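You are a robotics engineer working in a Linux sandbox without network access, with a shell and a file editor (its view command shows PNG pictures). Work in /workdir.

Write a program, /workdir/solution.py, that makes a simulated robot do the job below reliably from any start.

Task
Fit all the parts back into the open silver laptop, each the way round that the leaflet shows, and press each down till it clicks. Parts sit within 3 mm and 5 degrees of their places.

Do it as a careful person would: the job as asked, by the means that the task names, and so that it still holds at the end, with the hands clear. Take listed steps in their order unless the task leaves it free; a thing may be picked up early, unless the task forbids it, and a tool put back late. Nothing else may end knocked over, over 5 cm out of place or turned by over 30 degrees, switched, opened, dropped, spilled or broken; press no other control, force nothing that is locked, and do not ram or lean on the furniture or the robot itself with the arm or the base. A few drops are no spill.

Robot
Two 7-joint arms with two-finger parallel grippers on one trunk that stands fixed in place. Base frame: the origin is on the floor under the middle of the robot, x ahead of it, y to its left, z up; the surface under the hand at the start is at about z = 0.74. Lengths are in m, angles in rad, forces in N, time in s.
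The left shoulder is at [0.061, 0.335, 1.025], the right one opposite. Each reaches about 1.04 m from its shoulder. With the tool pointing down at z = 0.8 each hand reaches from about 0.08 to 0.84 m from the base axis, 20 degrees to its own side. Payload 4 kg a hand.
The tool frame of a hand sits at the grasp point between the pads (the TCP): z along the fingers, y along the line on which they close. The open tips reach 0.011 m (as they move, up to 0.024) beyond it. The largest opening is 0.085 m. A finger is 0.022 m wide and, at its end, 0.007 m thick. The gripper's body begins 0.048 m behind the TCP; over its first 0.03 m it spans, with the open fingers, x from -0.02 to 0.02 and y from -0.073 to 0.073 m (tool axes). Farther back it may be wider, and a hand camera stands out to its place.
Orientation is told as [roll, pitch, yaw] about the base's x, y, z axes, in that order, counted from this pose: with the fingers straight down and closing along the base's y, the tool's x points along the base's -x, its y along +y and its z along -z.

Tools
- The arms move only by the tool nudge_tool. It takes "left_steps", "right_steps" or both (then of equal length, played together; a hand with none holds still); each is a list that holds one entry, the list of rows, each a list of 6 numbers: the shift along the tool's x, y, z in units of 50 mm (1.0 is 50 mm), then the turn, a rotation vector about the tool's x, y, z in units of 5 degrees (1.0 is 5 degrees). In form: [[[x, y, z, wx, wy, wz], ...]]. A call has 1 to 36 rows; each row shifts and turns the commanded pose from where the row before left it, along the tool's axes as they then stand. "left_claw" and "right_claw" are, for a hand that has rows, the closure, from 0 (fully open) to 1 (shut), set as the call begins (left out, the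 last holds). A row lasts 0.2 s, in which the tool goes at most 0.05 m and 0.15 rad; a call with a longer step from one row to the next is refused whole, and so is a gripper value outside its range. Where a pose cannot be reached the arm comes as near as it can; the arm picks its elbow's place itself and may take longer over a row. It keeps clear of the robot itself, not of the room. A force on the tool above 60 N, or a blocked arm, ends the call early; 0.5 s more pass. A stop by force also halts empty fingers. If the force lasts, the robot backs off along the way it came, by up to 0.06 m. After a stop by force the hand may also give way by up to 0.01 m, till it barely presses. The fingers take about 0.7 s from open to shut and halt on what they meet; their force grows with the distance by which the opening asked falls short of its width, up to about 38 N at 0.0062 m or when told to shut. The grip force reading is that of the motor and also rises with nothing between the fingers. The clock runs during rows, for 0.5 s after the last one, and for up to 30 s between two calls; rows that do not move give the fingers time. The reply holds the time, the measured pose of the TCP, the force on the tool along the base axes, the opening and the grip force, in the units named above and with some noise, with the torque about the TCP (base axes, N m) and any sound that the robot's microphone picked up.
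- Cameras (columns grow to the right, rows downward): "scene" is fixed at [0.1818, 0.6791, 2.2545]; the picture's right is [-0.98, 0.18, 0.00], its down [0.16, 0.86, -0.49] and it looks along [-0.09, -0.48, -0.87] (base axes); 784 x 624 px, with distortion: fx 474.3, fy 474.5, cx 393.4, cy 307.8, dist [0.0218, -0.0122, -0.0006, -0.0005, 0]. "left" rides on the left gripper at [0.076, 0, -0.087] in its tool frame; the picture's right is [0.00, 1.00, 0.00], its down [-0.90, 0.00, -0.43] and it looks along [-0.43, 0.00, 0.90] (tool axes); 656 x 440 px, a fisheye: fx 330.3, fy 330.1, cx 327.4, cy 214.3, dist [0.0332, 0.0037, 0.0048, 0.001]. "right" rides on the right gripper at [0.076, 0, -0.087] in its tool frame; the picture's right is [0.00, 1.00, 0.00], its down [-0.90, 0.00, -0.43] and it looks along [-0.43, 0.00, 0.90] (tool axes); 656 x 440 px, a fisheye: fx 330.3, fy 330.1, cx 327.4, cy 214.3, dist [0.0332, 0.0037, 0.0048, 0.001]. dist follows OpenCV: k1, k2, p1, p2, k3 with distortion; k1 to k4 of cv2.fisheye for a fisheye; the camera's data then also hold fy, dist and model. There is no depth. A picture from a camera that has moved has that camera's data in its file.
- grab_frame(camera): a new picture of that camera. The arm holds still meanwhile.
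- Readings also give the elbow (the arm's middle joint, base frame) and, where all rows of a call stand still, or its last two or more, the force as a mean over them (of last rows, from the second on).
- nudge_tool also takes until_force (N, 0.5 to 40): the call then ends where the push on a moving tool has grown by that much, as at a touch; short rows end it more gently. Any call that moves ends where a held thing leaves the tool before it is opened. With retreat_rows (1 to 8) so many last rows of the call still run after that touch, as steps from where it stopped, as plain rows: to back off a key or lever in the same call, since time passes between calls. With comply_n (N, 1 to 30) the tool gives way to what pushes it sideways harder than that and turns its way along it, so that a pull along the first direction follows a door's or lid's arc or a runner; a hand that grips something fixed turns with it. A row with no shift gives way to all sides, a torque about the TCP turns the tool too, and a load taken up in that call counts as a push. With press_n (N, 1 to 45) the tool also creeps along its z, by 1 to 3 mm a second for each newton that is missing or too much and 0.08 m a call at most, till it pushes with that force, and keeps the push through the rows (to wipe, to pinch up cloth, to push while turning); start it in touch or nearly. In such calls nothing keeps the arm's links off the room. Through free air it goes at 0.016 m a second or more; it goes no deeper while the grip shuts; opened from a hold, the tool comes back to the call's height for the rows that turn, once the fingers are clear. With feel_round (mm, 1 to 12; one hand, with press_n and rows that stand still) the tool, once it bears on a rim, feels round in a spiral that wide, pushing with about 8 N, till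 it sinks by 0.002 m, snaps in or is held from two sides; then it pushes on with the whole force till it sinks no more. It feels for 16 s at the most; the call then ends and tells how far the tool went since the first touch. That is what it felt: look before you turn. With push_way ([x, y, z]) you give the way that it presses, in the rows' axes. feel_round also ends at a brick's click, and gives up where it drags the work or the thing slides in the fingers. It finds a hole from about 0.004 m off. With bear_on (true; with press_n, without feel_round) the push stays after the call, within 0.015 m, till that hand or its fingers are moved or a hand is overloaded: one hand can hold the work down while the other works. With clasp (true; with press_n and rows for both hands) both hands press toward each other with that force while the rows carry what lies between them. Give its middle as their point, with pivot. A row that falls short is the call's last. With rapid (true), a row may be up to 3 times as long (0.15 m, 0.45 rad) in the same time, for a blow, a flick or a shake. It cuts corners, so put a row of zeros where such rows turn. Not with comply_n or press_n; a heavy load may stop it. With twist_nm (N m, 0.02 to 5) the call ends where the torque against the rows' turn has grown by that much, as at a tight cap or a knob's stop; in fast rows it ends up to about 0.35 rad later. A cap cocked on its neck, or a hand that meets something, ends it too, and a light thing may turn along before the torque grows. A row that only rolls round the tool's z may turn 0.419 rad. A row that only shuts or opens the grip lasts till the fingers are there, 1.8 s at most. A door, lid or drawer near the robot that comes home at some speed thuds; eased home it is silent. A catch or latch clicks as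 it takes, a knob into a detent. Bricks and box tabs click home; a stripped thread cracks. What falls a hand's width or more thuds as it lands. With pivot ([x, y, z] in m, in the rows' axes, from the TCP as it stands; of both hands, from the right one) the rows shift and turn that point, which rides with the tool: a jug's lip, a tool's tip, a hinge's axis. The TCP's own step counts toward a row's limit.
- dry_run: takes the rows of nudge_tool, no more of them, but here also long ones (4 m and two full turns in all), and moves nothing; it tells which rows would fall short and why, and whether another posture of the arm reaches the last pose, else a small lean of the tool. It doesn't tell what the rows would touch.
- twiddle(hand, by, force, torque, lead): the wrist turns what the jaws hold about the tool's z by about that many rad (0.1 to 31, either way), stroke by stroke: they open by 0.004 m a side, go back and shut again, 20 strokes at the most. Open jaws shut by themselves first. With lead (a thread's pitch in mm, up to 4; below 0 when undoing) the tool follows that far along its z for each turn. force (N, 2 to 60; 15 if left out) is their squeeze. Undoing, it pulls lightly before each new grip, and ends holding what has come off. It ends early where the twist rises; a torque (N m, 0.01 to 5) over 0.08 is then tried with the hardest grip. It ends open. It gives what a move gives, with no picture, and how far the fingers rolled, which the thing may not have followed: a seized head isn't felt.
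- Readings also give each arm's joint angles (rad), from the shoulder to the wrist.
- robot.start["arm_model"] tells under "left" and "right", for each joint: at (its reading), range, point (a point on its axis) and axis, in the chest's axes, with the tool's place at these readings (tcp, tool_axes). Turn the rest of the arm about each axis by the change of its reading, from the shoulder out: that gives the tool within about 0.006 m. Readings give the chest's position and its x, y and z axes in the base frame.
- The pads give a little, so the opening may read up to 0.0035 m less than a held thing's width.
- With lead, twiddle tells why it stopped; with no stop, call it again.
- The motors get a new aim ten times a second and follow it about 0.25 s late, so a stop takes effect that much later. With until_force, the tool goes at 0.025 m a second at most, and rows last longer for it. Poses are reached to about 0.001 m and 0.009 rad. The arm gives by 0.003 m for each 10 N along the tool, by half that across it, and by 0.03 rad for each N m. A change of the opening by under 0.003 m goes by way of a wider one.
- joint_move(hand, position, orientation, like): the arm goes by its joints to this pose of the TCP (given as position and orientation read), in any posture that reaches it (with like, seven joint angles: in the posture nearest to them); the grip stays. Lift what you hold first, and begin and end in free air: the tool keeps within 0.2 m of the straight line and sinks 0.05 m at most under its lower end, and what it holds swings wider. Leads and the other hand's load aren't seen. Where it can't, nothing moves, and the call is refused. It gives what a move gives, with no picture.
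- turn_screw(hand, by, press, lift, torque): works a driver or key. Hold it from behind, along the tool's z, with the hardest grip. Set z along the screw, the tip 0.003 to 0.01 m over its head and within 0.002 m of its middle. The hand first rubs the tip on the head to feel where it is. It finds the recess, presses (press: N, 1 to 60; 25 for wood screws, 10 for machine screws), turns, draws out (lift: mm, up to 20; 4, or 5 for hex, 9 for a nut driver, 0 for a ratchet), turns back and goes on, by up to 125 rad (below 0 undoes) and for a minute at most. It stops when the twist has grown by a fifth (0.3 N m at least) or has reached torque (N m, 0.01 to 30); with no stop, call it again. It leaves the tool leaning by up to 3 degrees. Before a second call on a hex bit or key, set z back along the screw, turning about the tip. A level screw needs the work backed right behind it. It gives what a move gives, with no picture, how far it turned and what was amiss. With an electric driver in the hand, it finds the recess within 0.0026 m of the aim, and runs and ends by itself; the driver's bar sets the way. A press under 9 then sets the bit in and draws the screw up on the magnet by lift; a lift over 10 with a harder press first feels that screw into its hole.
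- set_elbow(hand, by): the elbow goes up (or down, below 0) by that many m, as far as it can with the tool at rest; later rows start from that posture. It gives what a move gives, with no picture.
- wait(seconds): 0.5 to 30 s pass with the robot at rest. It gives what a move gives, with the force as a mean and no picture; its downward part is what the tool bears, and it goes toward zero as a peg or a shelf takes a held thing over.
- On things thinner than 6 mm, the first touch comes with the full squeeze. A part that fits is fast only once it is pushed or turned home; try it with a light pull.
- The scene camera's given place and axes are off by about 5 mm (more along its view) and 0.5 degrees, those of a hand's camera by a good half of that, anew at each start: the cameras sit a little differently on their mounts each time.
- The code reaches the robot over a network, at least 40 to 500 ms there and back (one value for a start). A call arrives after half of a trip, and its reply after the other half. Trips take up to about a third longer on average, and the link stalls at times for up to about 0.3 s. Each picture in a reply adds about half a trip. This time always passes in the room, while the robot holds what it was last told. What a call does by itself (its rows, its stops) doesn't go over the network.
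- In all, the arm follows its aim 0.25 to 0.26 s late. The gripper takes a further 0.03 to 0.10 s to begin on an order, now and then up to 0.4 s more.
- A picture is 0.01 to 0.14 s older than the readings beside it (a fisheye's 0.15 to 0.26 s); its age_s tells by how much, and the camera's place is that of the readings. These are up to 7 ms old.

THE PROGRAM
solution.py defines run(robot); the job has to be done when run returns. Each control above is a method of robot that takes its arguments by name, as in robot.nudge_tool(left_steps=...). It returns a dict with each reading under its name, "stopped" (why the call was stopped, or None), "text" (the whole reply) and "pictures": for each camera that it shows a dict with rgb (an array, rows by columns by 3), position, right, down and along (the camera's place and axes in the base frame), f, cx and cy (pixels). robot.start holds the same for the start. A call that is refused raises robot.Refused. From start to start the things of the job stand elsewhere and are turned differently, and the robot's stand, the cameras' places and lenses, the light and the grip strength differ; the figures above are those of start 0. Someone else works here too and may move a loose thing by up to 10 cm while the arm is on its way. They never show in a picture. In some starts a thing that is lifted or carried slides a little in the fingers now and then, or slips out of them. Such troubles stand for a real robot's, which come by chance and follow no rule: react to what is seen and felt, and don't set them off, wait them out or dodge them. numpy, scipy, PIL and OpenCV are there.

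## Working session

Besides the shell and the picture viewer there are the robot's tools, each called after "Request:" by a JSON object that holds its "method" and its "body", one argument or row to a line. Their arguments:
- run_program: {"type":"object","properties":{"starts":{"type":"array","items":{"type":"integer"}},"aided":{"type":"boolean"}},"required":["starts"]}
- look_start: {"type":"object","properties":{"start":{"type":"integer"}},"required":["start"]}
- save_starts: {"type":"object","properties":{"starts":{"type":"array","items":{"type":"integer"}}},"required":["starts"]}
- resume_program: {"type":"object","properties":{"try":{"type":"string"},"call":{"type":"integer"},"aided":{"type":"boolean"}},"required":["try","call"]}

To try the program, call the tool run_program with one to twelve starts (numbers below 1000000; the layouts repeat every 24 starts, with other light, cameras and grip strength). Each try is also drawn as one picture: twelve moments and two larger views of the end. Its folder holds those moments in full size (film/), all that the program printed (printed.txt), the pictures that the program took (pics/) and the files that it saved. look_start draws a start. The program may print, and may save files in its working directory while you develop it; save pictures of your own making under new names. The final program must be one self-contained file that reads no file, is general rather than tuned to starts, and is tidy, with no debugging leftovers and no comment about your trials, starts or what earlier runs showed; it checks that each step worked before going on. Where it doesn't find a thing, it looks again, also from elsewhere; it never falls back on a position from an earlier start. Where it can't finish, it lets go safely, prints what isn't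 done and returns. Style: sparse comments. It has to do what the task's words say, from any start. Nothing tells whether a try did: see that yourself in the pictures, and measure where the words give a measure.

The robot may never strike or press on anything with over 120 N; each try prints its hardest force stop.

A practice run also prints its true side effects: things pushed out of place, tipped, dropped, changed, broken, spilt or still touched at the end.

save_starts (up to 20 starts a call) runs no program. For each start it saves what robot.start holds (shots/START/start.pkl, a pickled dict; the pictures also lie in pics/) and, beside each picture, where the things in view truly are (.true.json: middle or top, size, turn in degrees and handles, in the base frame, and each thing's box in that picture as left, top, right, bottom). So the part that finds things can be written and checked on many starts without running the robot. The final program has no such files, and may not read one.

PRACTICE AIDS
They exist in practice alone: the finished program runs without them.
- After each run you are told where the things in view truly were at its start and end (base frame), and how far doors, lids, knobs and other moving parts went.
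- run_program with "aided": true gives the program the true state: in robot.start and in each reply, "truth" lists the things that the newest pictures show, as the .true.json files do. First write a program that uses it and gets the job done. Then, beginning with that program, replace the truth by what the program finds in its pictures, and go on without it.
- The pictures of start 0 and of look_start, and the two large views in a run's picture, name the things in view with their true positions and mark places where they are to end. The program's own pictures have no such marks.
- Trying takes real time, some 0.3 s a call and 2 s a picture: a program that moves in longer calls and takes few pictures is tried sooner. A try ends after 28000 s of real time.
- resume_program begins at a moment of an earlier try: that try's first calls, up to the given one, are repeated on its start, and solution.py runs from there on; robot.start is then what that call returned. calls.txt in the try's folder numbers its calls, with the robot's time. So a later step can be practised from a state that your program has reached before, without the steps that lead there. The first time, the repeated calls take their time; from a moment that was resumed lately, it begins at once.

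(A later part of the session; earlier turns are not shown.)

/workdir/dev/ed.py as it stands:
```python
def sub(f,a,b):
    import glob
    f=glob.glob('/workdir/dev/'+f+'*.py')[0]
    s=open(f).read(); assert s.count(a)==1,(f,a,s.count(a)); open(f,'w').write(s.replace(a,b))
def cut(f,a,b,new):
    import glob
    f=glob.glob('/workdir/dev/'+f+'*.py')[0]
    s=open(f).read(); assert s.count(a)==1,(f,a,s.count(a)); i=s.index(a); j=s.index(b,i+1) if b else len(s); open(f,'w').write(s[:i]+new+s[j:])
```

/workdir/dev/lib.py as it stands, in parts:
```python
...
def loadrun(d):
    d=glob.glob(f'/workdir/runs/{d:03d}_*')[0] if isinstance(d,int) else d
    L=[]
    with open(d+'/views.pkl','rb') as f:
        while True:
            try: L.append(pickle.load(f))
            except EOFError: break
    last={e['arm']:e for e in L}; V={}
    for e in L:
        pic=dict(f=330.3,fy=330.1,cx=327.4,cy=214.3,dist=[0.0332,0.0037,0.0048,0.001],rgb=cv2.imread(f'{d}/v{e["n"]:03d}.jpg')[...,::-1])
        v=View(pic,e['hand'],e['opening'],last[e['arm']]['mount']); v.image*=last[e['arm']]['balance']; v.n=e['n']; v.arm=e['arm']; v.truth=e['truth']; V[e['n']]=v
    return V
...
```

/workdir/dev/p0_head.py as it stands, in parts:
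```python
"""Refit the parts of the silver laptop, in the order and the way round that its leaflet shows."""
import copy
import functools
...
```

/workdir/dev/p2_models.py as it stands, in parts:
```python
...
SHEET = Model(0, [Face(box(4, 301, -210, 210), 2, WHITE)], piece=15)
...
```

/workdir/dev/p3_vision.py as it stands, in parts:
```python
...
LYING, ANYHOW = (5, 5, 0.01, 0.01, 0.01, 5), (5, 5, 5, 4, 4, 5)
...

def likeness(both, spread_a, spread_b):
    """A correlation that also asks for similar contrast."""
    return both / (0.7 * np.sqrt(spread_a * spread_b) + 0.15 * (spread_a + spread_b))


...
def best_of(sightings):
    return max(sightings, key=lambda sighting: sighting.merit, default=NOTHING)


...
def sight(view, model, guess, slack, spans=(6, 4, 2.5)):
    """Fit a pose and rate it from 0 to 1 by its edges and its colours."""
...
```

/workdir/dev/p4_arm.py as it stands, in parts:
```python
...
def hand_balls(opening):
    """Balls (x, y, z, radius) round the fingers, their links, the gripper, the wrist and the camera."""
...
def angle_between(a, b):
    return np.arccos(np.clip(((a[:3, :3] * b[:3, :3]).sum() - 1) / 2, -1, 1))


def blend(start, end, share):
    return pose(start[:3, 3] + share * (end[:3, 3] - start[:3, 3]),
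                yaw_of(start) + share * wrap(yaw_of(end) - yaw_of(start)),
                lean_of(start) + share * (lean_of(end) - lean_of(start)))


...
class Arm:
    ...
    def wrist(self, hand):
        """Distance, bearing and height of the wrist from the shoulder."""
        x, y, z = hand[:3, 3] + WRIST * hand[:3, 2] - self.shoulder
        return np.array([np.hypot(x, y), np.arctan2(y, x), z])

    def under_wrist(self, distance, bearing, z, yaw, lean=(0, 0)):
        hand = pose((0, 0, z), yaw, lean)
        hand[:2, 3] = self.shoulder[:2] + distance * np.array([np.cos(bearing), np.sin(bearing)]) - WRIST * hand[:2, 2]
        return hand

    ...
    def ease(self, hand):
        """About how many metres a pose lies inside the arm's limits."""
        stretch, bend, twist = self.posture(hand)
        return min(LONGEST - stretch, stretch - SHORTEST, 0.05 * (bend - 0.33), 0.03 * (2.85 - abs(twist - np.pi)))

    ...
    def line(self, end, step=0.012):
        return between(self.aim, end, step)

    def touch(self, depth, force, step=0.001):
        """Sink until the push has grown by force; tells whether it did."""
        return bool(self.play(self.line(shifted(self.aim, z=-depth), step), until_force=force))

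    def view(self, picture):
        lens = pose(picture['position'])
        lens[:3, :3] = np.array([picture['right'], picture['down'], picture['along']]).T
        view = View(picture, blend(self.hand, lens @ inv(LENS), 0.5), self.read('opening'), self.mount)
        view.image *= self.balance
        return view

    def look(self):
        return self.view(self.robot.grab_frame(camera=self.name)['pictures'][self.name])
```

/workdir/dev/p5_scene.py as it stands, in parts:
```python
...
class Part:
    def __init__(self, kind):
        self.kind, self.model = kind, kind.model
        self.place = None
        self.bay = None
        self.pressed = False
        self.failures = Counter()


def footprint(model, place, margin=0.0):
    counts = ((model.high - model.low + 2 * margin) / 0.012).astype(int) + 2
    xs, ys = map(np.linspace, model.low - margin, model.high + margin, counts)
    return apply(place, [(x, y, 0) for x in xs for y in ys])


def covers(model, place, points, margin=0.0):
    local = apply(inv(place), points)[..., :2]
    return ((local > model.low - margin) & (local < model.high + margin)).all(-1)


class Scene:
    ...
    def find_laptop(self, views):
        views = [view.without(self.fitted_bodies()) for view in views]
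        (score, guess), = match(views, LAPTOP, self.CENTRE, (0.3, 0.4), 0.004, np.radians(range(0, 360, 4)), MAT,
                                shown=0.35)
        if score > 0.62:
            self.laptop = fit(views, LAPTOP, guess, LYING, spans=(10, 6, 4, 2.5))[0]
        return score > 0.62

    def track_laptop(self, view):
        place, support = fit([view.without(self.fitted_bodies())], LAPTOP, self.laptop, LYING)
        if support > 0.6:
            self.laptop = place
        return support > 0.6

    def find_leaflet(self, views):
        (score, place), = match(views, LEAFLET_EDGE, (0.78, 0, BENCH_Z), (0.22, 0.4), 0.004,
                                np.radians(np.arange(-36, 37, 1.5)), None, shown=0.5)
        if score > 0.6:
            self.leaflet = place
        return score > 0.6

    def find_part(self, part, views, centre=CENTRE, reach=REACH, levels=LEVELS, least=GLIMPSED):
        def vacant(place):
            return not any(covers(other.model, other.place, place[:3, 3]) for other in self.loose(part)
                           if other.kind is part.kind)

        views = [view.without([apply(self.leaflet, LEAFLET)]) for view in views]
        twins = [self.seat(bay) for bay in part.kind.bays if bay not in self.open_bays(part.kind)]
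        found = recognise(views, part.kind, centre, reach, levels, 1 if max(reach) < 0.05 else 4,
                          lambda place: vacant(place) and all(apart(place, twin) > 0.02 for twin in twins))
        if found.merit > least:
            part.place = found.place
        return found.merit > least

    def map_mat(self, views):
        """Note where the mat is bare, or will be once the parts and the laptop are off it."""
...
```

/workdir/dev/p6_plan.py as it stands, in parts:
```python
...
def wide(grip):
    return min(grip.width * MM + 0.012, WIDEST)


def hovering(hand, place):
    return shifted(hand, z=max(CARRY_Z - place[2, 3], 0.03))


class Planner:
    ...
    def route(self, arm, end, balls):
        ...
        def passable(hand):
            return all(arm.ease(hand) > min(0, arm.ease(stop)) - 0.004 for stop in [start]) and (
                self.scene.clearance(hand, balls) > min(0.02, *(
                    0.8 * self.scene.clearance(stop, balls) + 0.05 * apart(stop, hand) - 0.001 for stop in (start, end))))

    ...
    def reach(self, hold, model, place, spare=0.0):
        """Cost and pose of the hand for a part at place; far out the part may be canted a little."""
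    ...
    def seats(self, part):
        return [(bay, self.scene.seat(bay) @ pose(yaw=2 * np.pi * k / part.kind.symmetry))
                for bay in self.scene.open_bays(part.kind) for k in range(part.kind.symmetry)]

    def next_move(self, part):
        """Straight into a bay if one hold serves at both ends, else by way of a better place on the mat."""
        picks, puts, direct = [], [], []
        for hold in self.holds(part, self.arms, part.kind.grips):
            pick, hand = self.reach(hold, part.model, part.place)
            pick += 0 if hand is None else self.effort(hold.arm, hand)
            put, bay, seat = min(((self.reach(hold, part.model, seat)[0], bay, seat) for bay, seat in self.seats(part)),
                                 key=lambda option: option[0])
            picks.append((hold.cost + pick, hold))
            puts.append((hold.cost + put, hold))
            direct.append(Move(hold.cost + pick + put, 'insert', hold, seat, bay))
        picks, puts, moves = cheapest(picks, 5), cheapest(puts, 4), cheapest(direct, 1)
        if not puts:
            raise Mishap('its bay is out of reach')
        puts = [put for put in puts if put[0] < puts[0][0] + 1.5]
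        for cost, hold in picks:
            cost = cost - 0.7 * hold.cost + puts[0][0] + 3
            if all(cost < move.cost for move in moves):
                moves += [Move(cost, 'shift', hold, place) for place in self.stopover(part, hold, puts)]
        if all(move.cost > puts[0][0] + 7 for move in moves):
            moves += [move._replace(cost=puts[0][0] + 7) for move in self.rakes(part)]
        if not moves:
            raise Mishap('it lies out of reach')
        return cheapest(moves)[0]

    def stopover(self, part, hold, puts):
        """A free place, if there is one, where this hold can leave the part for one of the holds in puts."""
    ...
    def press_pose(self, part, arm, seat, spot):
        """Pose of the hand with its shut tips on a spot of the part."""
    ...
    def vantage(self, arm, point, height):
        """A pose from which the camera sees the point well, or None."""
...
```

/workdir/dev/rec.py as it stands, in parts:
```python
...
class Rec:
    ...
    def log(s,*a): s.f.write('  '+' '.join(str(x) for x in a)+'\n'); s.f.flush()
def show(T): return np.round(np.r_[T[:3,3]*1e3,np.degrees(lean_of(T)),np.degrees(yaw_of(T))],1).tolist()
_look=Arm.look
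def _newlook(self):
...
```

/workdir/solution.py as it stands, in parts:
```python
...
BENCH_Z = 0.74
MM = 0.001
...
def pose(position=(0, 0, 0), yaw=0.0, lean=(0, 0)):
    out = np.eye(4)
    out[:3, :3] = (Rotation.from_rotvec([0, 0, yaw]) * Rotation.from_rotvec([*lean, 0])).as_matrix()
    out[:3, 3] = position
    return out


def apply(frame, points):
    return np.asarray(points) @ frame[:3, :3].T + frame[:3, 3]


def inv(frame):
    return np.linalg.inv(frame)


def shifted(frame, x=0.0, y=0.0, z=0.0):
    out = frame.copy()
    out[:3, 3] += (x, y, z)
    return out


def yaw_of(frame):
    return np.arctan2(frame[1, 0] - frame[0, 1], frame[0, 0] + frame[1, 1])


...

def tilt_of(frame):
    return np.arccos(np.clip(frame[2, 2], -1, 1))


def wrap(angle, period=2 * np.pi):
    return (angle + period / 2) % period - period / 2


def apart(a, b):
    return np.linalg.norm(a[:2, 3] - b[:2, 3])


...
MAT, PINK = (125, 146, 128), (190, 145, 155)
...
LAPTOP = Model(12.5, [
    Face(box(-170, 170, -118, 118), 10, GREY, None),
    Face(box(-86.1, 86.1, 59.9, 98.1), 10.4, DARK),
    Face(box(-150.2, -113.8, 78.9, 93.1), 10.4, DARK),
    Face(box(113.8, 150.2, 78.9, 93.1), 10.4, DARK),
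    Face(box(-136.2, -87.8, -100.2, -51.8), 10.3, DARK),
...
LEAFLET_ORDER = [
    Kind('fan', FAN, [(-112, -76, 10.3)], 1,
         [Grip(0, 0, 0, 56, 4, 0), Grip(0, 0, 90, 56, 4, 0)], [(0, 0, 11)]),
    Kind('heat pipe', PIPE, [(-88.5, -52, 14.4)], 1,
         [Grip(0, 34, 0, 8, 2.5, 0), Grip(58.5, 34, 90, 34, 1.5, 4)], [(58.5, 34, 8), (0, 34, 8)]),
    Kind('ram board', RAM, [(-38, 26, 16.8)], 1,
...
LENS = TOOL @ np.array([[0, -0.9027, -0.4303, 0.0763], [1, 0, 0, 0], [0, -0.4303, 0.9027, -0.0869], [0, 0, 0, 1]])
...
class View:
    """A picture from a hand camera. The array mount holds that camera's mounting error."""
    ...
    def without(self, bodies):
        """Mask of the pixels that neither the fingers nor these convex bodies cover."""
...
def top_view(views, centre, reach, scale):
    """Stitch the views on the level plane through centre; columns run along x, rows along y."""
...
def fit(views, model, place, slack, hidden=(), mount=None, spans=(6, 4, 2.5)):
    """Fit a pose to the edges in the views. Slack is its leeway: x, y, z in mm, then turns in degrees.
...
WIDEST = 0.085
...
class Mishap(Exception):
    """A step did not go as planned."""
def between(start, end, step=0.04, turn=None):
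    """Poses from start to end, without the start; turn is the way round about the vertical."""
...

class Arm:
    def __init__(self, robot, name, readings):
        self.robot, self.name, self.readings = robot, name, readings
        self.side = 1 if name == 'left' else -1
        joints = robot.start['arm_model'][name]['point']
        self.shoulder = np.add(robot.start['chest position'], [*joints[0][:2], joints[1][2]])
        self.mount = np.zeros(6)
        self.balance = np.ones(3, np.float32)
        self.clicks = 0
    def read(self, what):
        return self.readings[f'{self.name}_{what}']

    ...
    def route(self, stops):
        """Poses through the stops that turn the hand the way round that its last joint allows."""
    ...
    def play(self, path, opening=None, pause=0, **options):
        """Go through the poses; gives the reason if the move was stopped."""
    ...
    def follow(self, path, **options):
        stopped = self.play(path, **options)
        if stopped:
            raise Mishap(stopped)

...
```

```bash
cd /workdir; python3 - <<'E'
exec(open('dev/ed.py').read())
cut('p4',"    def view(self, picture)",None,'''    def view(self, picture):
        view = View(picture, blend(self.hand, taken_from(picture), 0.5), self.read('opening'), self.mount)
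        view.image *= self.balance
        return view

    def look(self):
        """A picture; it is taken again if the hand was still creeping."""
        for again in range(3):
            if again:
                self.play([self.aim])
            picture = self.robot.grab_frame(camera=self.name)['pictures'][self.name]
            ground = [apply(hand, (0, 0, -0.06)) for hand in (self.hand, taken_from(picture))]
            if np.linalg.norm(ground[0] - ground[1]) < 0.9 * MM and angle_between(self.hand, taken_from(picture)) < 0.007:
                break
        return self.view(picture)

''')
sub('p4',"class Arm:",'''def taken_from(picture):
    lens = pose(picture['position'])
    lens[:3, :3] = Rotation.from_matrix(np.array([picture['right'], picture['down'], picture['along']]).T).as_matrix()
    return lens @ inv(LENS)


class Arm:''')
cut('p3',"LENS = ","TONES","LENS = pose((-0.0763, 0, 0.0869), -np.pi / 2, (np.pi + 0.4448, 0))\n")
sub('p6',"all(arm.ease(hand) > min(0, arm.ease(stop)) - 0.004 for stop in [start])","arm.ease(hand) > min(0, arm.ease(start), arm.ease(end)) - 0.004")
sub('p5','''            part.place = found.place
''','''            part.place = part.turned_like(found.place, part.last_seen)
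            part.last_seen = part.place
''')
cut('p5',"        self.place = None","def footprint",'''        self.place = self.last_seen = self.bay = None
        self.failures = Counter()

    def turned_like(self, place, other):
        """Of the poses that look the same as place, the one that is turned most like other."""
        if other is None or self.kind.symmetry == 1:
            return place
        turn = wrap(yaw_of(other) - yaw_of(place))
        return place @ pose(yaw=turn - wrap(turn, np.pi) if self.kind.symmetry == 2 else turn)

    def offset(self, place, other):
        """How far, seen from above, the part's corners lie apart in the two poses."""
        return np.linalg.norm((apply(place, self.model.corners) - apply(other, self.model.corners))[:, :2], axis=1).max()


''')
E
cat > dev/p7_job.py <<'E'

# The job.

SURVEYS = [[(0.62, 0.28), (0.38, 0.3)], [(0.68, 0.44), (0.66, 0.12), (0.36, 0.1)]]
SQUEEZE = 0.006
AT_LIMIT = -0.005


class Job:
    def __init__(self, robot):
        readings = dict(robot.start)
        self.arms = [Arm(robot, name, readings) for name in ('left', 'right')]
        self.views = [arm.view(robot.start['pictures'][arm.name]) for arm in self.arms]
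        self.scene = Scene()
        self.planner = Planner(self.scene, self.arms)
        self.part = self.hold = None

    def balls(self, arm, opening=None):
        balls = hand_balls(round(opening or arm.read('opening'), 3))
        if self.hold is None or self.hold.arm is not arm:
            return balls
        return np.vstack([balls, np.c_[apply(inv(self.hold.frame), self.part.model.corners), np.zeros(8)]])

    def go(self, arm, end, opening=None):
        # The readings slowly correct what is known of the commanded pose.
        arm.aim = blend(arm.aim, arm.hand, 0.3)
        arm.follow(self.planner.route(arm, end, self.balls(arm, opening)) + [end] * 2, opening)
        if np.linalg.norm((arm.hand - end)[:3, 3]) > 0.012 or angle_between(arm.hand, end) > 0.05:
            arm.aim = arm.hand
            raise Mishap('the arm fell short of its aim')

    def park(self, arm):
        aside = pose((0.38, 0.44 * arm.side, 0.98), 1.5 * arm.side)
        if apart(arm.aim, aside) > 0.02:
            self.go(arm, aside)

    def travel(self, arm, end, opening=None):
        self.park(next(other for other in self.arms if other is not arm))
        self.go(arm, end, opening)

    def look(self, arm):
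        """A view with the part in the hand masked out."""
        view = arm.look()
        return view.without([apply(view.hand @ inv(self.hold.frame), self.part.model.corners)] if self.hold else [])

    def survey(self, stations):
        views = []
        for arm in self.arms:
            for x, y in stations:
                hand = pose((x, y * arm.side, 1.04))
                self.go(arm, hand @ pose(yaw=arm.wrist(hand)[1] + 0.4 * arm.side), 0.07)
                views.append(arm.look())
            self.park(arm)
        return views

    def prepare(self):
        scene = self.scene
        for arm, view in zip(self.arms, self.views):
            arm.balance = white_balance(view)
            view.image *= arm.balance
        for stations in SURVEYS:
            self.views += self.survey(stations)
            if scene.find_laptop(self.views) and scene.find_leaflet(self.views):
                break
        else:
            raise Mishap('the laptop and its leaflet were not found')
        for arm in reversed(self.arms):
            self.calibrate(arm)
        scene.leaflet = fit(self.views, SHEET, scene.leaflet, LYING)[0]
        beside = [view.without([apply(scene.laptop, LAPTOP.corners[::2])]) for view in self.views]
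        for part in scene.parts:
            scene.find_part(part, beside, levels=LEVELS[:2])
        scene.map_mat(self.views)

    def calibrate(self, arm):
        """Find how the camera sits on its mount by looking at the laptop from three sides."""
        for _ in range(3):
            distance, bearing, _ = arm.wrist(self.scene.laptop)
            views = []
            for twist in (0.8, 2.7, 4.6):
                hand = arm.under_wrist(np.clip(distance, 0.45, 0.65), bearing, 0.86, bearing + arm.side * twist)
                self.travel(arm, hand @ pose((0.03, 0, 0)))
                views.append(arm.look())
            self.scene.find_laptop(views[-1:]) or self.scene.find_laptop(views)
            place, _ = fit(views, LAPTOP, self.scene.laptop, LYING, arm.mount, spans=(14, 8, 4, 2.5))
            if all(fit([view], LAPTOP, place, [0.01] * 6, spans=[2.5])[1] > 0.65 for view in views):
                self.scene.laptop = place
                return
            arm.mount[:] = 0
        raise Mishap('the laptop was not seen clearly')

    def search(self, part):
        """Look round where the part was last seen, then all over the bench."""
        if part.last_seen is not None:
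            point = np.r_[part.last_seen[:2, 3], BENCH_Z]
            near, far = sorted(self.arms, key=lambda arm: arm.wrist(part.last_seen)[0] + apart(arm.aim, part.last_seen))
            for arm, height in ((near, 0.24), (far, 0.2)):
                hand = self.planner.vantage(arm, point, height)
                if hand is not None:
                    self.travel(arm, hand, WIDEST)
                    if self.scene.find_part(part, [arm.look()], point, (0.16, 0.16)):
                        return
        for stations in SURVEYS:
            views = self.survey(stations)
            self.scene.find_laptop(views)
            if self.scene.find_part(part, views):
                return
        raise Mishap('it was not found')

    def approach(self, part):
        """Hover over the part until a close look agrees with the plan; gives the move and the hand's pose."""
        for _ in range(5):
            if part.place is None:
                self.search(part)
            planned, move = part.place, self.planner.next_move(part)
            arm = move.hold.arm
            hand = self.planner.reach(move.hold, part.model, planned)[1]
            self.travel(arm, hovering(hand, planned), wide(move.hold.grip))
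            view, part.place = arm.look(), None
            if self.scene.find_part(part, [view], planned[:3, 3], (0.02, 0.02), least=SURE):
                hand = self.planner.reach(move.hold, part.model, levelled(part.place), AT_LIMIT)[1]
                if hand is not None and part.offset(planned, part.place) < 0.012:
                    return move, hand
            else:
                self.scene.find_part(part, [view], planned[:3, 3], (0.13, 0.13), least=SURE)
        raise Mishap('it was not seen clearly')

    def sink(self, arm, hand, leeway):
        """Lower the open fingers to their pose; they may be held up by leeway at most."""
        near = shifted(hand, z=0.014)
        start = shifted(hand, z=max(arm.aim[2, 3] - hand[2, 3] - 0.015, 0.014))
        path = arm.line(start, 0.005) + between(start, near, 0.005) + between(near, shifted(hand, z=0.001), 0.0025)
        touched = arm.play(path, until_force=5)
        for _ in range(4):
            miss = (hand - arm.hand)[:3, 3]
            if touched or (abs(miss[2]) < 0.7 * MM and np.hypot(*miss[:2]) < 1.6 * MM):
                break
            touched = arm.play([shifted(arm.aim, *0.7 * miss)], until_force=5)
        if arm.hand[2, 3] - hand[2, 3] > max(leeway, 1.5 * MM):
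            raise Mishap('the fingers met something on the way down')

    def grasp(self, part, hold, hand):
        arm, grip = hold.arm, hold.grip
        cant = abs(hand[2, 1]) * grip.width
        hand = shifted(hand, z=-np.clip(grip.tips - 1.5, 0, cant / 2) * MM)
        self.sink(arm, hand, part.model.top - (grip.tips + 2.5) * MM)
        frame = inv(levelled(part.place)) @ arm.hand
        slide = (frame - hold.frame)[:3, 3]
        arm.follow([arm.aim] * 2, grip.width * MM - SQUEEZE)
        self.hold = hold._replace(frame=shifted(hold.frame, *slide - hold.frame[:3, 1] * (slide @ hold.frame[:3, 1])))
        if abs(arm.read('opening') - grip.width * MM) > (1.5 if sum(part.failures.values()) < 2 else 4.5) * MM:
            self.release(0.012)
            raise Mishap('the fingers did not close on it as they should')

    def release(self, play=0.005):
        arm = self.hold.arm
        self.part.place = self.part.last_seen = levelled(arm.hand @ inv(self.hold.frame))
        self.hold = None
        arm.follow([arm.aim] * 2 + arm.line(shifted(arm.aim, z=0.025), 0.009), arm.read('opening') + play)

    def rise(self, arm):
        lowest = (apply(arm.aim, self.balls(arm)[:, :3])[:, 2] - self.balls(arm)[:, 3]).min()
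        if lowest < CARRY_Z - 0.012:
            arm.follow(arm.line(shifted(arm.aim, z=CARRY_Z - 0.003 - lowest)))

    def rake(self, part, move, hand):
        arm = move.hold.arm
        self.sink(arm, hand, 0.002)
        end = shifted(move.place, z=(arm.aim - hand)[2, 3])
        stopped = arm.play(arm.line(end, 0.005), until_force=12)
        part.place = part.last_seen = shifted(part.place, *0.9 * (arm.hand - hand)[:2, 3])
        self.rise(arm)
        if stopped:
            raise Mishap('it would not slide')

    def carry(self, place):
        hand = self.planner.reach(self.hold, self.part.model, place, AT_LIMIT)[1]
        if hand is None:
            raise Mishap('its place cannot be reached with this hold')
        self.rise(self.hold.arm)
        self.travel(self.hold.arm, hovering(hand, place))
        return hand

    def set_down(self, place):
        arm, hand = self.hold.arm, self.carry(place)
        near = shifted(hand, z=0.008)
        arm.play(arm.line(near, 0.005) + between(near, shifted(hand, z=-0.004), 0.0015), until_force=3)
        if arm.hand[2, 3] - hand[2, 3] > 0.007:
            self.scene.bare &= ~covers(self.part.model, place, self.scene.cells)
            raise Mishap('something lies where it was to be set down')
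        self.release(0.01)

    def check_hold(self, view):
        """See how the part sits in the fingers, for it may have slid."""
        hold, model = self.hold, self.part.model
        axes = pose(np.multiply((hold.grip.x, hold.grip.y, 0), MM), yaw_of(hold.frame))
        order = [1, 0, 2, 4, 3, 5] if hold.grip.turn % 180 else slice(None)
        expected = view.hand @ inv(hold.frame)
        found = sight(view, model, expected, np.array([3, 1, 0.6, 0.4, 0.8, 0.5])[order])
        slid = best_of(sight(view, model, expected @ axes @ pose((x * MM, 0, 0), lean=(0, pitch)) @ inv(axes),
                             np.array([5, 2, 3, 2, 6, 1.5])[order])
                       for x in (0, 5, -5, 10, -10) for pitch in (0, 0.17, -0.17))
        if slid.merit > found.merit + 0.06:
            found = slid
        if found.merit < 0.5:
            raise Mishap('it sits askew in the fingers')
        change = inv(expected) @ found.place
        if np.ptp(apply(change, model.corners[::2])[:, 2]) < 2 * MM:
            change = levelled(change @ pose((0, 0, model.height))) @ pose((0, 0, -model.height))
        self.hold = hold._replace(frame=inv(change) @ hold.frame)

    def follow_laptop(self, arm):
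        point = self.scene.laptop[:3, 3]
        for height in (0.2, 0.3):
            hand = self.planner.vantage(arm, point, height)
            if hand is not None:
                self.travel(arm, hand)
                if self.scene.find_laptop([self.look(arm)]):
                    return
        raise Mishap('the laptop is no longer seen')

    def insert(self, part, move):
        scene, arm = self.scene, move.hold.arm
        way_round = pose(yaw=yaw_of(move.place) - yaw_of(scene.laptop))
        for _ in range(4):
            planned = scene.seat(move.bay) @ way_round
            self.carry(planned)
            view = arm.look()
            self.check_hold(view)
            view = view.without([apply(view.hand @ inv(self.hold.frame), part.model.corners)])
            if scene.track_laptop(view):
                seat = scene.seat(move.bay) @ way_round
                hand = self.planner.reach(self.hold, part.model, seat, AT_LIMIT)[1]
                if hand is not None and apart(hand, arm.aim) < 0.02 and angle_between(hand, arm.aim) < 0.1:
                    break
            elif not scene.find_laptop([view]):
                self.follow_laptop(arm)
        else:
            raise Mishap('its bay was not seen clearly')
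        clicks = arm.clicks
        self.lower(part, hand)
        self.release()
        part.place = part.last_seen = seat
        if arm.clicks == clicks and not self.press(part, arm, seat):
            raise Mishap('it did not click')
        part.bay = move.bay

    def lower(self, part, hand):
        """Bring the part down between the corner guides; the joints stick, so this may take a few goes."""
        arm, held = self.hold.arm, inv(self.hold.frame)
        clicks, near = arm.clicks, shifted(hand, z=0.011)
        path = arm.line(shifted(hand, z=0.022), 0.005) + between(shifted(hand, z=0.022), near, 0.004)
        for attempt in range(8):
            touched = arm.play(path + between(path[-1], shifted(path[-1], z=hand[2, 3] - path[-1][2, 3] - 0.006), 0.0011),
                               until_force=3)
            if not self.holding():
                raise Mishap('it slipped out of the fingers')
            now = arm.hand
            if arm.clicks > clicks or not touched:
                return
            if now[2, 3] - hand[2, 3] < 1.5 * MM:
                if tilt_of(hand @ held) < 0.02:
                    arm.touch(0.005, 7)
                return
            if part.offset(now @ held, hand @ held) < (0.55 + 0.05 * attempt + 3 * part.model.radius) * MM:
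                return
            lifted = shifted(arm.aim, z=0.003)
            turn = pose(yaw=0.6 * wrap(yaw_of(hand) - yaw_of(now)) if part.model.radius > 0.05 else 0)
            aimed = shifted(lifted, *0.6 * (hand - now)[:2, 3])
            aimed[:3, :3] = (turn @ aimed)[:3, :3]
            path = [lifted, aimed]

    def holding(self):
        return self.hold.arm.read('opening') > self.hold.grip.width * MM - SQUEEZE + 1.2 * MM

    def press(self, part, arm, seat):
        clicks = arm.clicks
        for spot in part.kind.spots:
            hand = self.planner.press_pose(part, arm, seat, spot)
            if angle_between(hand, arm.aim) > 0.3:
                self.rise(arm)
            self.go(arm, shifted(hand, z=0.016), 0.001)
            near = shifted(hand, z=0.007)
            arm.play(arm.line(near, 0.005) + between(near, shifted(hand, z=-0.009), 0.0013), until_force=7)
            if arm.clicks == clicks:
                arm.touch(0.012, 16)
            arm.follow(arm.line(shifted(arm.aim, z=0.032)))
            if arm.clicks > clicks:
                return True
        return False

    def is_fast(self, part):
        """Try a gripped part that lies in a bay with a light pull."""
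        arm = self.hold.arm
        for bay, seat in self.planner.seats(part):
            if part.offset(part.turned_like(part.place, seat), seat) < 2.5 * MM:
                start = arm.hand
                if arm.touch(-0.006, 4.5) and self.holding() and arm.hand[2, 3] - start[2, 3] < 2.5 * MM:
                    part.bay = bay
                break
        return part.bay is not None

    def advance(self, part):
        move, hand = self.approach(part)
        try:
            if move.action == 'rake':
                self.rake(part, move, hand)
                return
            self.grasp(part, move.hold, hand)
            if self.is_fast(part):
                self.release()
            elif move.action == 'shift':
                self.set_down(move.place)
            else:
                self.insert(part, move)
            self.rise(move.hold.arm)
        except Mishap:
            part.failures[move.hold.arm, move.hold.grip] += 1
            raise

    def let_go(self):
        """Leave the hands empty and raised, with a held part laid on the mat if that can be done."""
        part = self.part
        if self.hold and self.holding():
            with contextlib.suppress(Mishap):
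                for place in self.planner.stopover(part, self.hold, [(0, self.hold)]):
                    self.set_down(place)
        if self.hold and self.holding():
            self.hold.arm.touch(self.hold.arm.aim[2, 3] - BENCH_Z, 3, 0.003)
        with contextlib.suppress(Mishap):
            if self.hold:
                self.release(0.012)
                part.place = None
        for arm in self.arms:
            with contextlib.suppress(Mishap):
                self.rise(arm)

    def install(self, part):
        self.part = part
        for _ in range(12):
            try:
                self.advance(part)
            except Mishap as mishap:
                print(f'{part.kind.name}: {mishap}')
                self.let_go()
            if part.bay:
                return
        raise Mishap(f'the {part.kind.name} could not be fitted')


def run(robot):
    job = Job(robot)
    try:
        job.prepare()
        for part in job.scene.parts:
            job.install(part)
    except (Mishap, robot.Refused) as mishap:
        print(f'Stopping: {mishap}')
    with contextlib.suppress(Mishap, robot.Refused):
        job.let_go()
        for arm in job.arms:
            job.park(arm)
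    missing = [part.kind.name for part in job.scene.parts if not part.bay]
    print(f'Not fitted: {", ".join(missing)}' if missing else 'All parts have clicked home.')
E
python3 - <<'E'
exec(open('/workdir/dev/ed.py').read())
sub('p0',"import copy","import contextlib\nimport copy")
sub('p0',"def tilt_of",'''def levelled(frame):
    return pose(frame[:3, 3], yaw_of(frame))


def tilt_of''')
sub('p3',"def likeness",'''def white_balance(view):
    """Gains that give the mat, the greener half of what is seen on the bench, its own colour."""
    _, image, seen = top_view([view], (0.55, 0, BENCH_Z), (0.3, 0.48), 0.005)
    colours = image[seen > 0]
    green = colours[:, 1] / (colours[:, 0] + colours[:, 2] + 1)
    return np.float32(MAT / np.median(colours[green > np.median(green)], 0))


def likeness''')
sub('p6',"pick, hand = self.reach(hold, part.model, part.place)","pick, hand = self.reach(hold, part.model, levelled(part.place))")
sub('p7',"planned, move = part.place,","planned, move = levelled(part.place),")
cut('rec',"_look=Arm.look",None,'''_view=Arm.view
def _newview(self,picture):
    v=_view(self,picture); n=self.robot.n or (998+(self.name=='right'))*10; v.n=n; v.truth=self.robot.truth
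    cv2.imwrite(f'v{n:03d}.jpg',picture['rgb'][...,::-1],[cv2.IMWRITE_JPEG_QUALITY,97,cv2.IMWRITE_JPEG_SAMPLING_FACTOR,cv2.IMWRITE_JPEG_SAMPLING_FACTOR_444])
    with open('views.pkl','ab') as f: _pk.dump(dict(n=n,arm=self.name,hand=v.hand,opening=self.read('opening'),mount=self.mount.copy(),balance=self.balance.copy(),truth=v.truth,pic={k:picture[k] for k in('f','fy','cx','cy','dist')}),f)
    return v
Arm.view=_newview
_R=[None]
def _log(*a): _R[0].log(*a)
def _wrap(owner,name,after):
    fn=owner[name] if isinstance(owner,dict) else getattr(owner,name)
    def w(*a,**k):
        try: r=fn(*a,**k)
        except Mishap as e:
            if not hasattr(e,'told'): e.told=1; _log('!!',name,e)
            raise
        s=after(r,*a,**k)
        if s: _log(name,s)
        return r
    if isinstance(owner,dict): owner[name]=w
    else: setattr(owner,name,w)
_NAMES=dict(zip([k.name for k in LEAFLET_ORDER],['blower fan','copper heat pipe','laptop ram board','yellow clock cell','wifi module','charging board','blue port board','slim disk','laptop speaker','flat battery']))
def _true(name): return [(t['centre'],t['yaw'],t.get('tilt'),t['foot_top_z'][0]) for t in _R[0].truth or [] if t['name']==_NAMES.get(name,name)] or ''
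_S=[]; _F=[]
_wrap(globals(),'sight',lambda r,*a,**k:_S.append(r))
_wrap(globals(),'fit',lambda r,*a,**k:_F.append(r[1]))
_wrap(globals(),'recognise',lambda r,v,kind,c,reach,*a,**k:f'{kind.name} r={reach[0]} {r.merit:.2f} {r.place is not None and show(r.place)} {_true(kind.name)}')
_wrap(Scene,'track_laptop',lambda r,s,v:f'{_F[-1]:.2f} {show(s.laptop)}')
_wrap(Scene,'find_laptop',lambda r,s,v:f'{r} {r and show(s.laptop)}')
_wrap(Job,'calibrate',lambda r,j,a:f'{a.name} {np.round(a.mount*1e3,1).tolist()} {np.round(_F[-3:],2)} {show(j.scene.laptop)}')
_wrap(Job,'prepare',lambda r,j:f'leaflet {show(j.scene.leaflet)}'+str(cv2.imwrite('bare.png',j.scene.bare*np.uint8(255)))*0)
_wrap(Planner,'next_move',lambda m,p,part:f'== {part.kind.name} {m.action} {m.hold.arm.name} cost {m.cost:.1f} w={m.hold.grip.width} frame {show(m.hold.frame)} to {show(m.place)}')
_wrap(Job,'grasp',lambda r,j,*a:f'w={j.hold.arm.read("opening")} {show(j.hold.frame)}')
_wrap(Job,'check_hold',lambda r,j,v:f'{_S[-16].merit:.2f} {best_of(_S[-15:]).merit:.2f} {show(j.hold.frame)}')
_wrap(Job,'lower',lambda r,j,part,hand:f'clicks {j.hold.arm.clicks} {show(j.hold.frame@inv(hand)@j.hold.arm.hand@inv(j.hold.frame))}')
_wrap(Job,'press',lambda r,*a:str(r))
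def _saved(r,j,part):
    _pk.dump(dict(n=_R[0].n,laptop=j.scene.laptop,leaflet=j.scene.leaflet,bare=j.scene.bare,parts=[(p.place,p.last_seen,p.bay) for p in j.scene.parts],arms=[(a.mount,a.balance,a.aim) for a in j.arms]),open(f'state{_R[0].n}.pkl','wb'))
    return f'{part.kind.name} done at call {_R[0].n} t={_R[0].t}'
_wrap(Job,'install',_saved)
for _n in('advance','set_down','search','rake','let_go'): _wrap(Job,_n,lambda r,*a:None)
_run=run
def run(robot):
    _R[0]=Rec(robot); _run(_R[0])
''')
sub('lib',"pic=dict(f=330.3,fy=330.1,cx=327.4,cy=214.3,dist=[0.0332,0.0037,0.0048,0.001],rgb","pic=dict(**e.get('pic',dict(f=330.3,fy=330.1,cx=327.4,cy=214.3,dist=[0.0332,0.0037,0.0048,0.001])),rgb")
E
cat > mk.sh <<'E'
cd /workdir; cat dev/p[0-9]_*.py dev/rec.py "$@" > solution.py; python3 -c "import solution"
E
cat > lg.sh <<'E'
# lg.sh RUN [from to]: without range only the notes
f=$(ls -d /workdir/runs/$(printf %03d $1)_*)/log.txt
if [ -z "$2" ]; then grep -v "^#" $f; else awk -v a=$2 -v b=$3 '/^#/{n=substr($1,2)+0} n>=a&&n<=b' $f; fi | sed -E "s/, 'stopped in row[^']*': .*//; s/\{'until_force': ([0-9.]+)\}/uf\1/; s/\{'stopped': .stopped in row ([0-9]+) \([a-z ]*\)/STOP\1/; s/-?0\.0, -?0\.0, //g; s/, /,/g" | cut -c1-${W:-220}
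E
sh mk.sh; python3 -c "
import solution as s,numpy as np
print(np.abs(s.LENS-s.TOOL @ np.array([[0, -0.9027, -0.4303, 0.0763], [1, 0, 0, 0], [0, -0.4303, 0.9027, -0.0869], [0, 0, 0, 1]])).max())
import pickle
for n in (0,1,2,3,7,20,48):
    st=pickle.load(open(f'shots/{n}/start.pkl','rb'))
    class R: start=st
    for c in ('left','right'):
        a=s.Arm(R,c,st); p=st['pictures'][c]; print(n,p['f'],p['cx'],s.show(s.inv(a.hand)@s.taken_from(p)),round(s.angle_between(a.hand,s.taken_from(p)),4))
"
```

```text
2.0
0 330.3 327.4 [-56.4, -0.1, -27.3, 0.0, 51.0, -179.9] 3.1402
0 330.3 327.4 [-56.6, 0.1, -27.0, 0.0, 51.0, -179.9] 3.1407
1 330.3 327.4 [-57.0, -0.4, -27.2, 0.1, 51.0, -179.9] 3.1402
1 330.3 327.4 [-56.7, -0.5, -27.4, 0.1, 51.0, -179.8] 3.1388
2 330.3 327.4 [-56.7, 0.1, -27.0, 0.1, 51.0, 179.8] 3.1392
2 330.3 327.4 [-57.0, 0.0, -27.1, 0.1, 51.0, 180.0] 3.1409
3 330.3 327.4 [-57.4, 0.5, -26.9, -0.1, 51.0, 179.9] 3.1393
3 330.3 327.4 [-56.9, 0.2, -27.2, -0.1, 50.9, 179.9] 3.1407
7 330.3 327.4 [-57.3, 0.4, -26.8, -0.1, 51.0, 179.9] 3.1405
7 330.3 327.4 [-56.8, 0.1, -26.8, -0.1, 51.0, 179.9] 3.14
20 330.3 327.4 [-56.8, -0.6, -27.2, -0.0, 50.9, 180.0] 3.1413
20 330.3 327.4 [-57.2, -0.1, -26.9, 0.0, 51.0, 179.9] 3.1408
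48 330.3 327.4 [-56.6, 0.1, -27.0, 0.0, 51.0, 180.0] 3.1416
48 330.3 327.4 [-56.6, -0.4, -27.0, 0.0, 51.0, 180.0] 3.1411
```

```bash
cd /workdir; sed -i 's|-np.pi / 2, (np.pi + 0.4448, 0))|np.pi / 2, (np.pi - 0.4448, 0))|' dev/p3_vision.py; sh mk.sh; python3 -c "
import solution as s,numpy as np
print(np.abs(s.LENS-s.TOOL @ np.array([[0, -0.9027, -0.4303, 0.0763], [1, 0, 0, 0], [0, -0.4303, 0.9027, -0.0869], [0, 0, 0, 1]])).max())"; python3 -m pyflakes solution.py 2>&1 | head
```

```text
2.2650440124505344e-05
python3.13: No module named pyflakes
```

Request:
{"method": "run_program", "body": {
  "starts": [2],
  "aided": true
}}

```text
start 2: the program ran to its end; ended at 669 s after 406 calls; force stops 0; side effects: none; picture: runs/008_start2/film.png
truly, at the start (base frame, m): silver laptop middle [0.506, -0.139, 0.75], turned -1.0 degrees; blower fan middle [0.449, 0.117, 0.745], turned 39.0 degrees; copper heat pipe middle [0.689, 0.134, 0.744], turned -65.0 degrees; laptop ram board middle [0.49, -0.346, 0.756], turned -109.0 degrees; wifi module middle [0.577, -0.358, 0.756], turned -109.0 degrees; yellow clock cell middle [0.561, -0.403, 0.757], turned -109.0 degrees; slim disk middle [0.685, -0.329, 0.744], turned 123.0 degrees; blue port board middle [0.466, -0.423, 0.758], turned -109.0 degrees; charging board middle [0.545, -0.451, 0.76], turned -109.0 degrees; flat battery middle [0.89, 0.124, 0.745], turned 104.0 degrees; laptop speaker middle [0.431, 0.03, 0.745], turned -171.0 degrees; laptop speaker middle [0.513, 0.245, 0.745], turned -107.0 degrees; pink parts rest middle [0.515, -0.389, 0.747], turned -109.0 degrees; power module middle [0.543, 0.312, 0.766], turned -90.0 degrees; black video plug middle [0.625, -0.765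, 0.745], turned -90.0 degrees; red ram stick middle [0.685, 0.308, 0.763], turned -90.0 degrees
truly, at the end (base frame, m): silver laptop middle [0.506, -0.139, 0.75], turned -1.0 degrees; blower fan middle [0.393, -0.213, 0.756], turned -1.0 degrees; copper heat pipe middle [0.417, -0.189, 0.759], turned -1.0 degrees; laptop ram board middle [0.469, -0.112, 0.759], turned -1.0 degrees; wifi module middle [0.551, -0.201, 0.757], turned -1.0 degrees; yellow clock cell middle [0.597, -0.204, 0.756], turned -172.0 degrees; slim disk middle [0.586, -0.132, 0.756], turned -1.0 degrees; blue port board middle [0.653, -0.197, 0.758], turned -1.0 degrees; charging board middle [0.656, -0.121, 0.76], turned -1.0 degrees; flat battery middle [0.89, 0.124, 0.745], turned 104.0 degrees; laptop speaker middle [0.375, -0.051, 0.756], turned 178.0 degrees; laptop speaker middle [0.639, -0.054, 0.756], turned 179.0 degrees; cooler fan middle [0.523, 0.488, 0.753], turned -90.0 degrees; pink parts rest middle [0.515, -0.389, 0.747], turned -109.0 degrees; finned heat sink middle [0.543, 0.39, 0.763], turned -90.0 degrees; power module middle [0.543, 0.312, 0.766], turned -90.0 degrees
speaker: the laptop is no longer seen
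battery: it was not seen clearly
battery: it was not seen clearly
battery: it was not seen clearly
battery: it was not seen clearly
battery: it was not seen clearly
battery: it was not seen clearly
battery: it was not seen clearly
battery: it was not seen clearly
battery: it was not seen clearly
battery: it was not seen clearly
battery: it was not seen clearly
battery: it was not seen clearly
Stopping: the battery could not be fitted
Not fitted: battery
```

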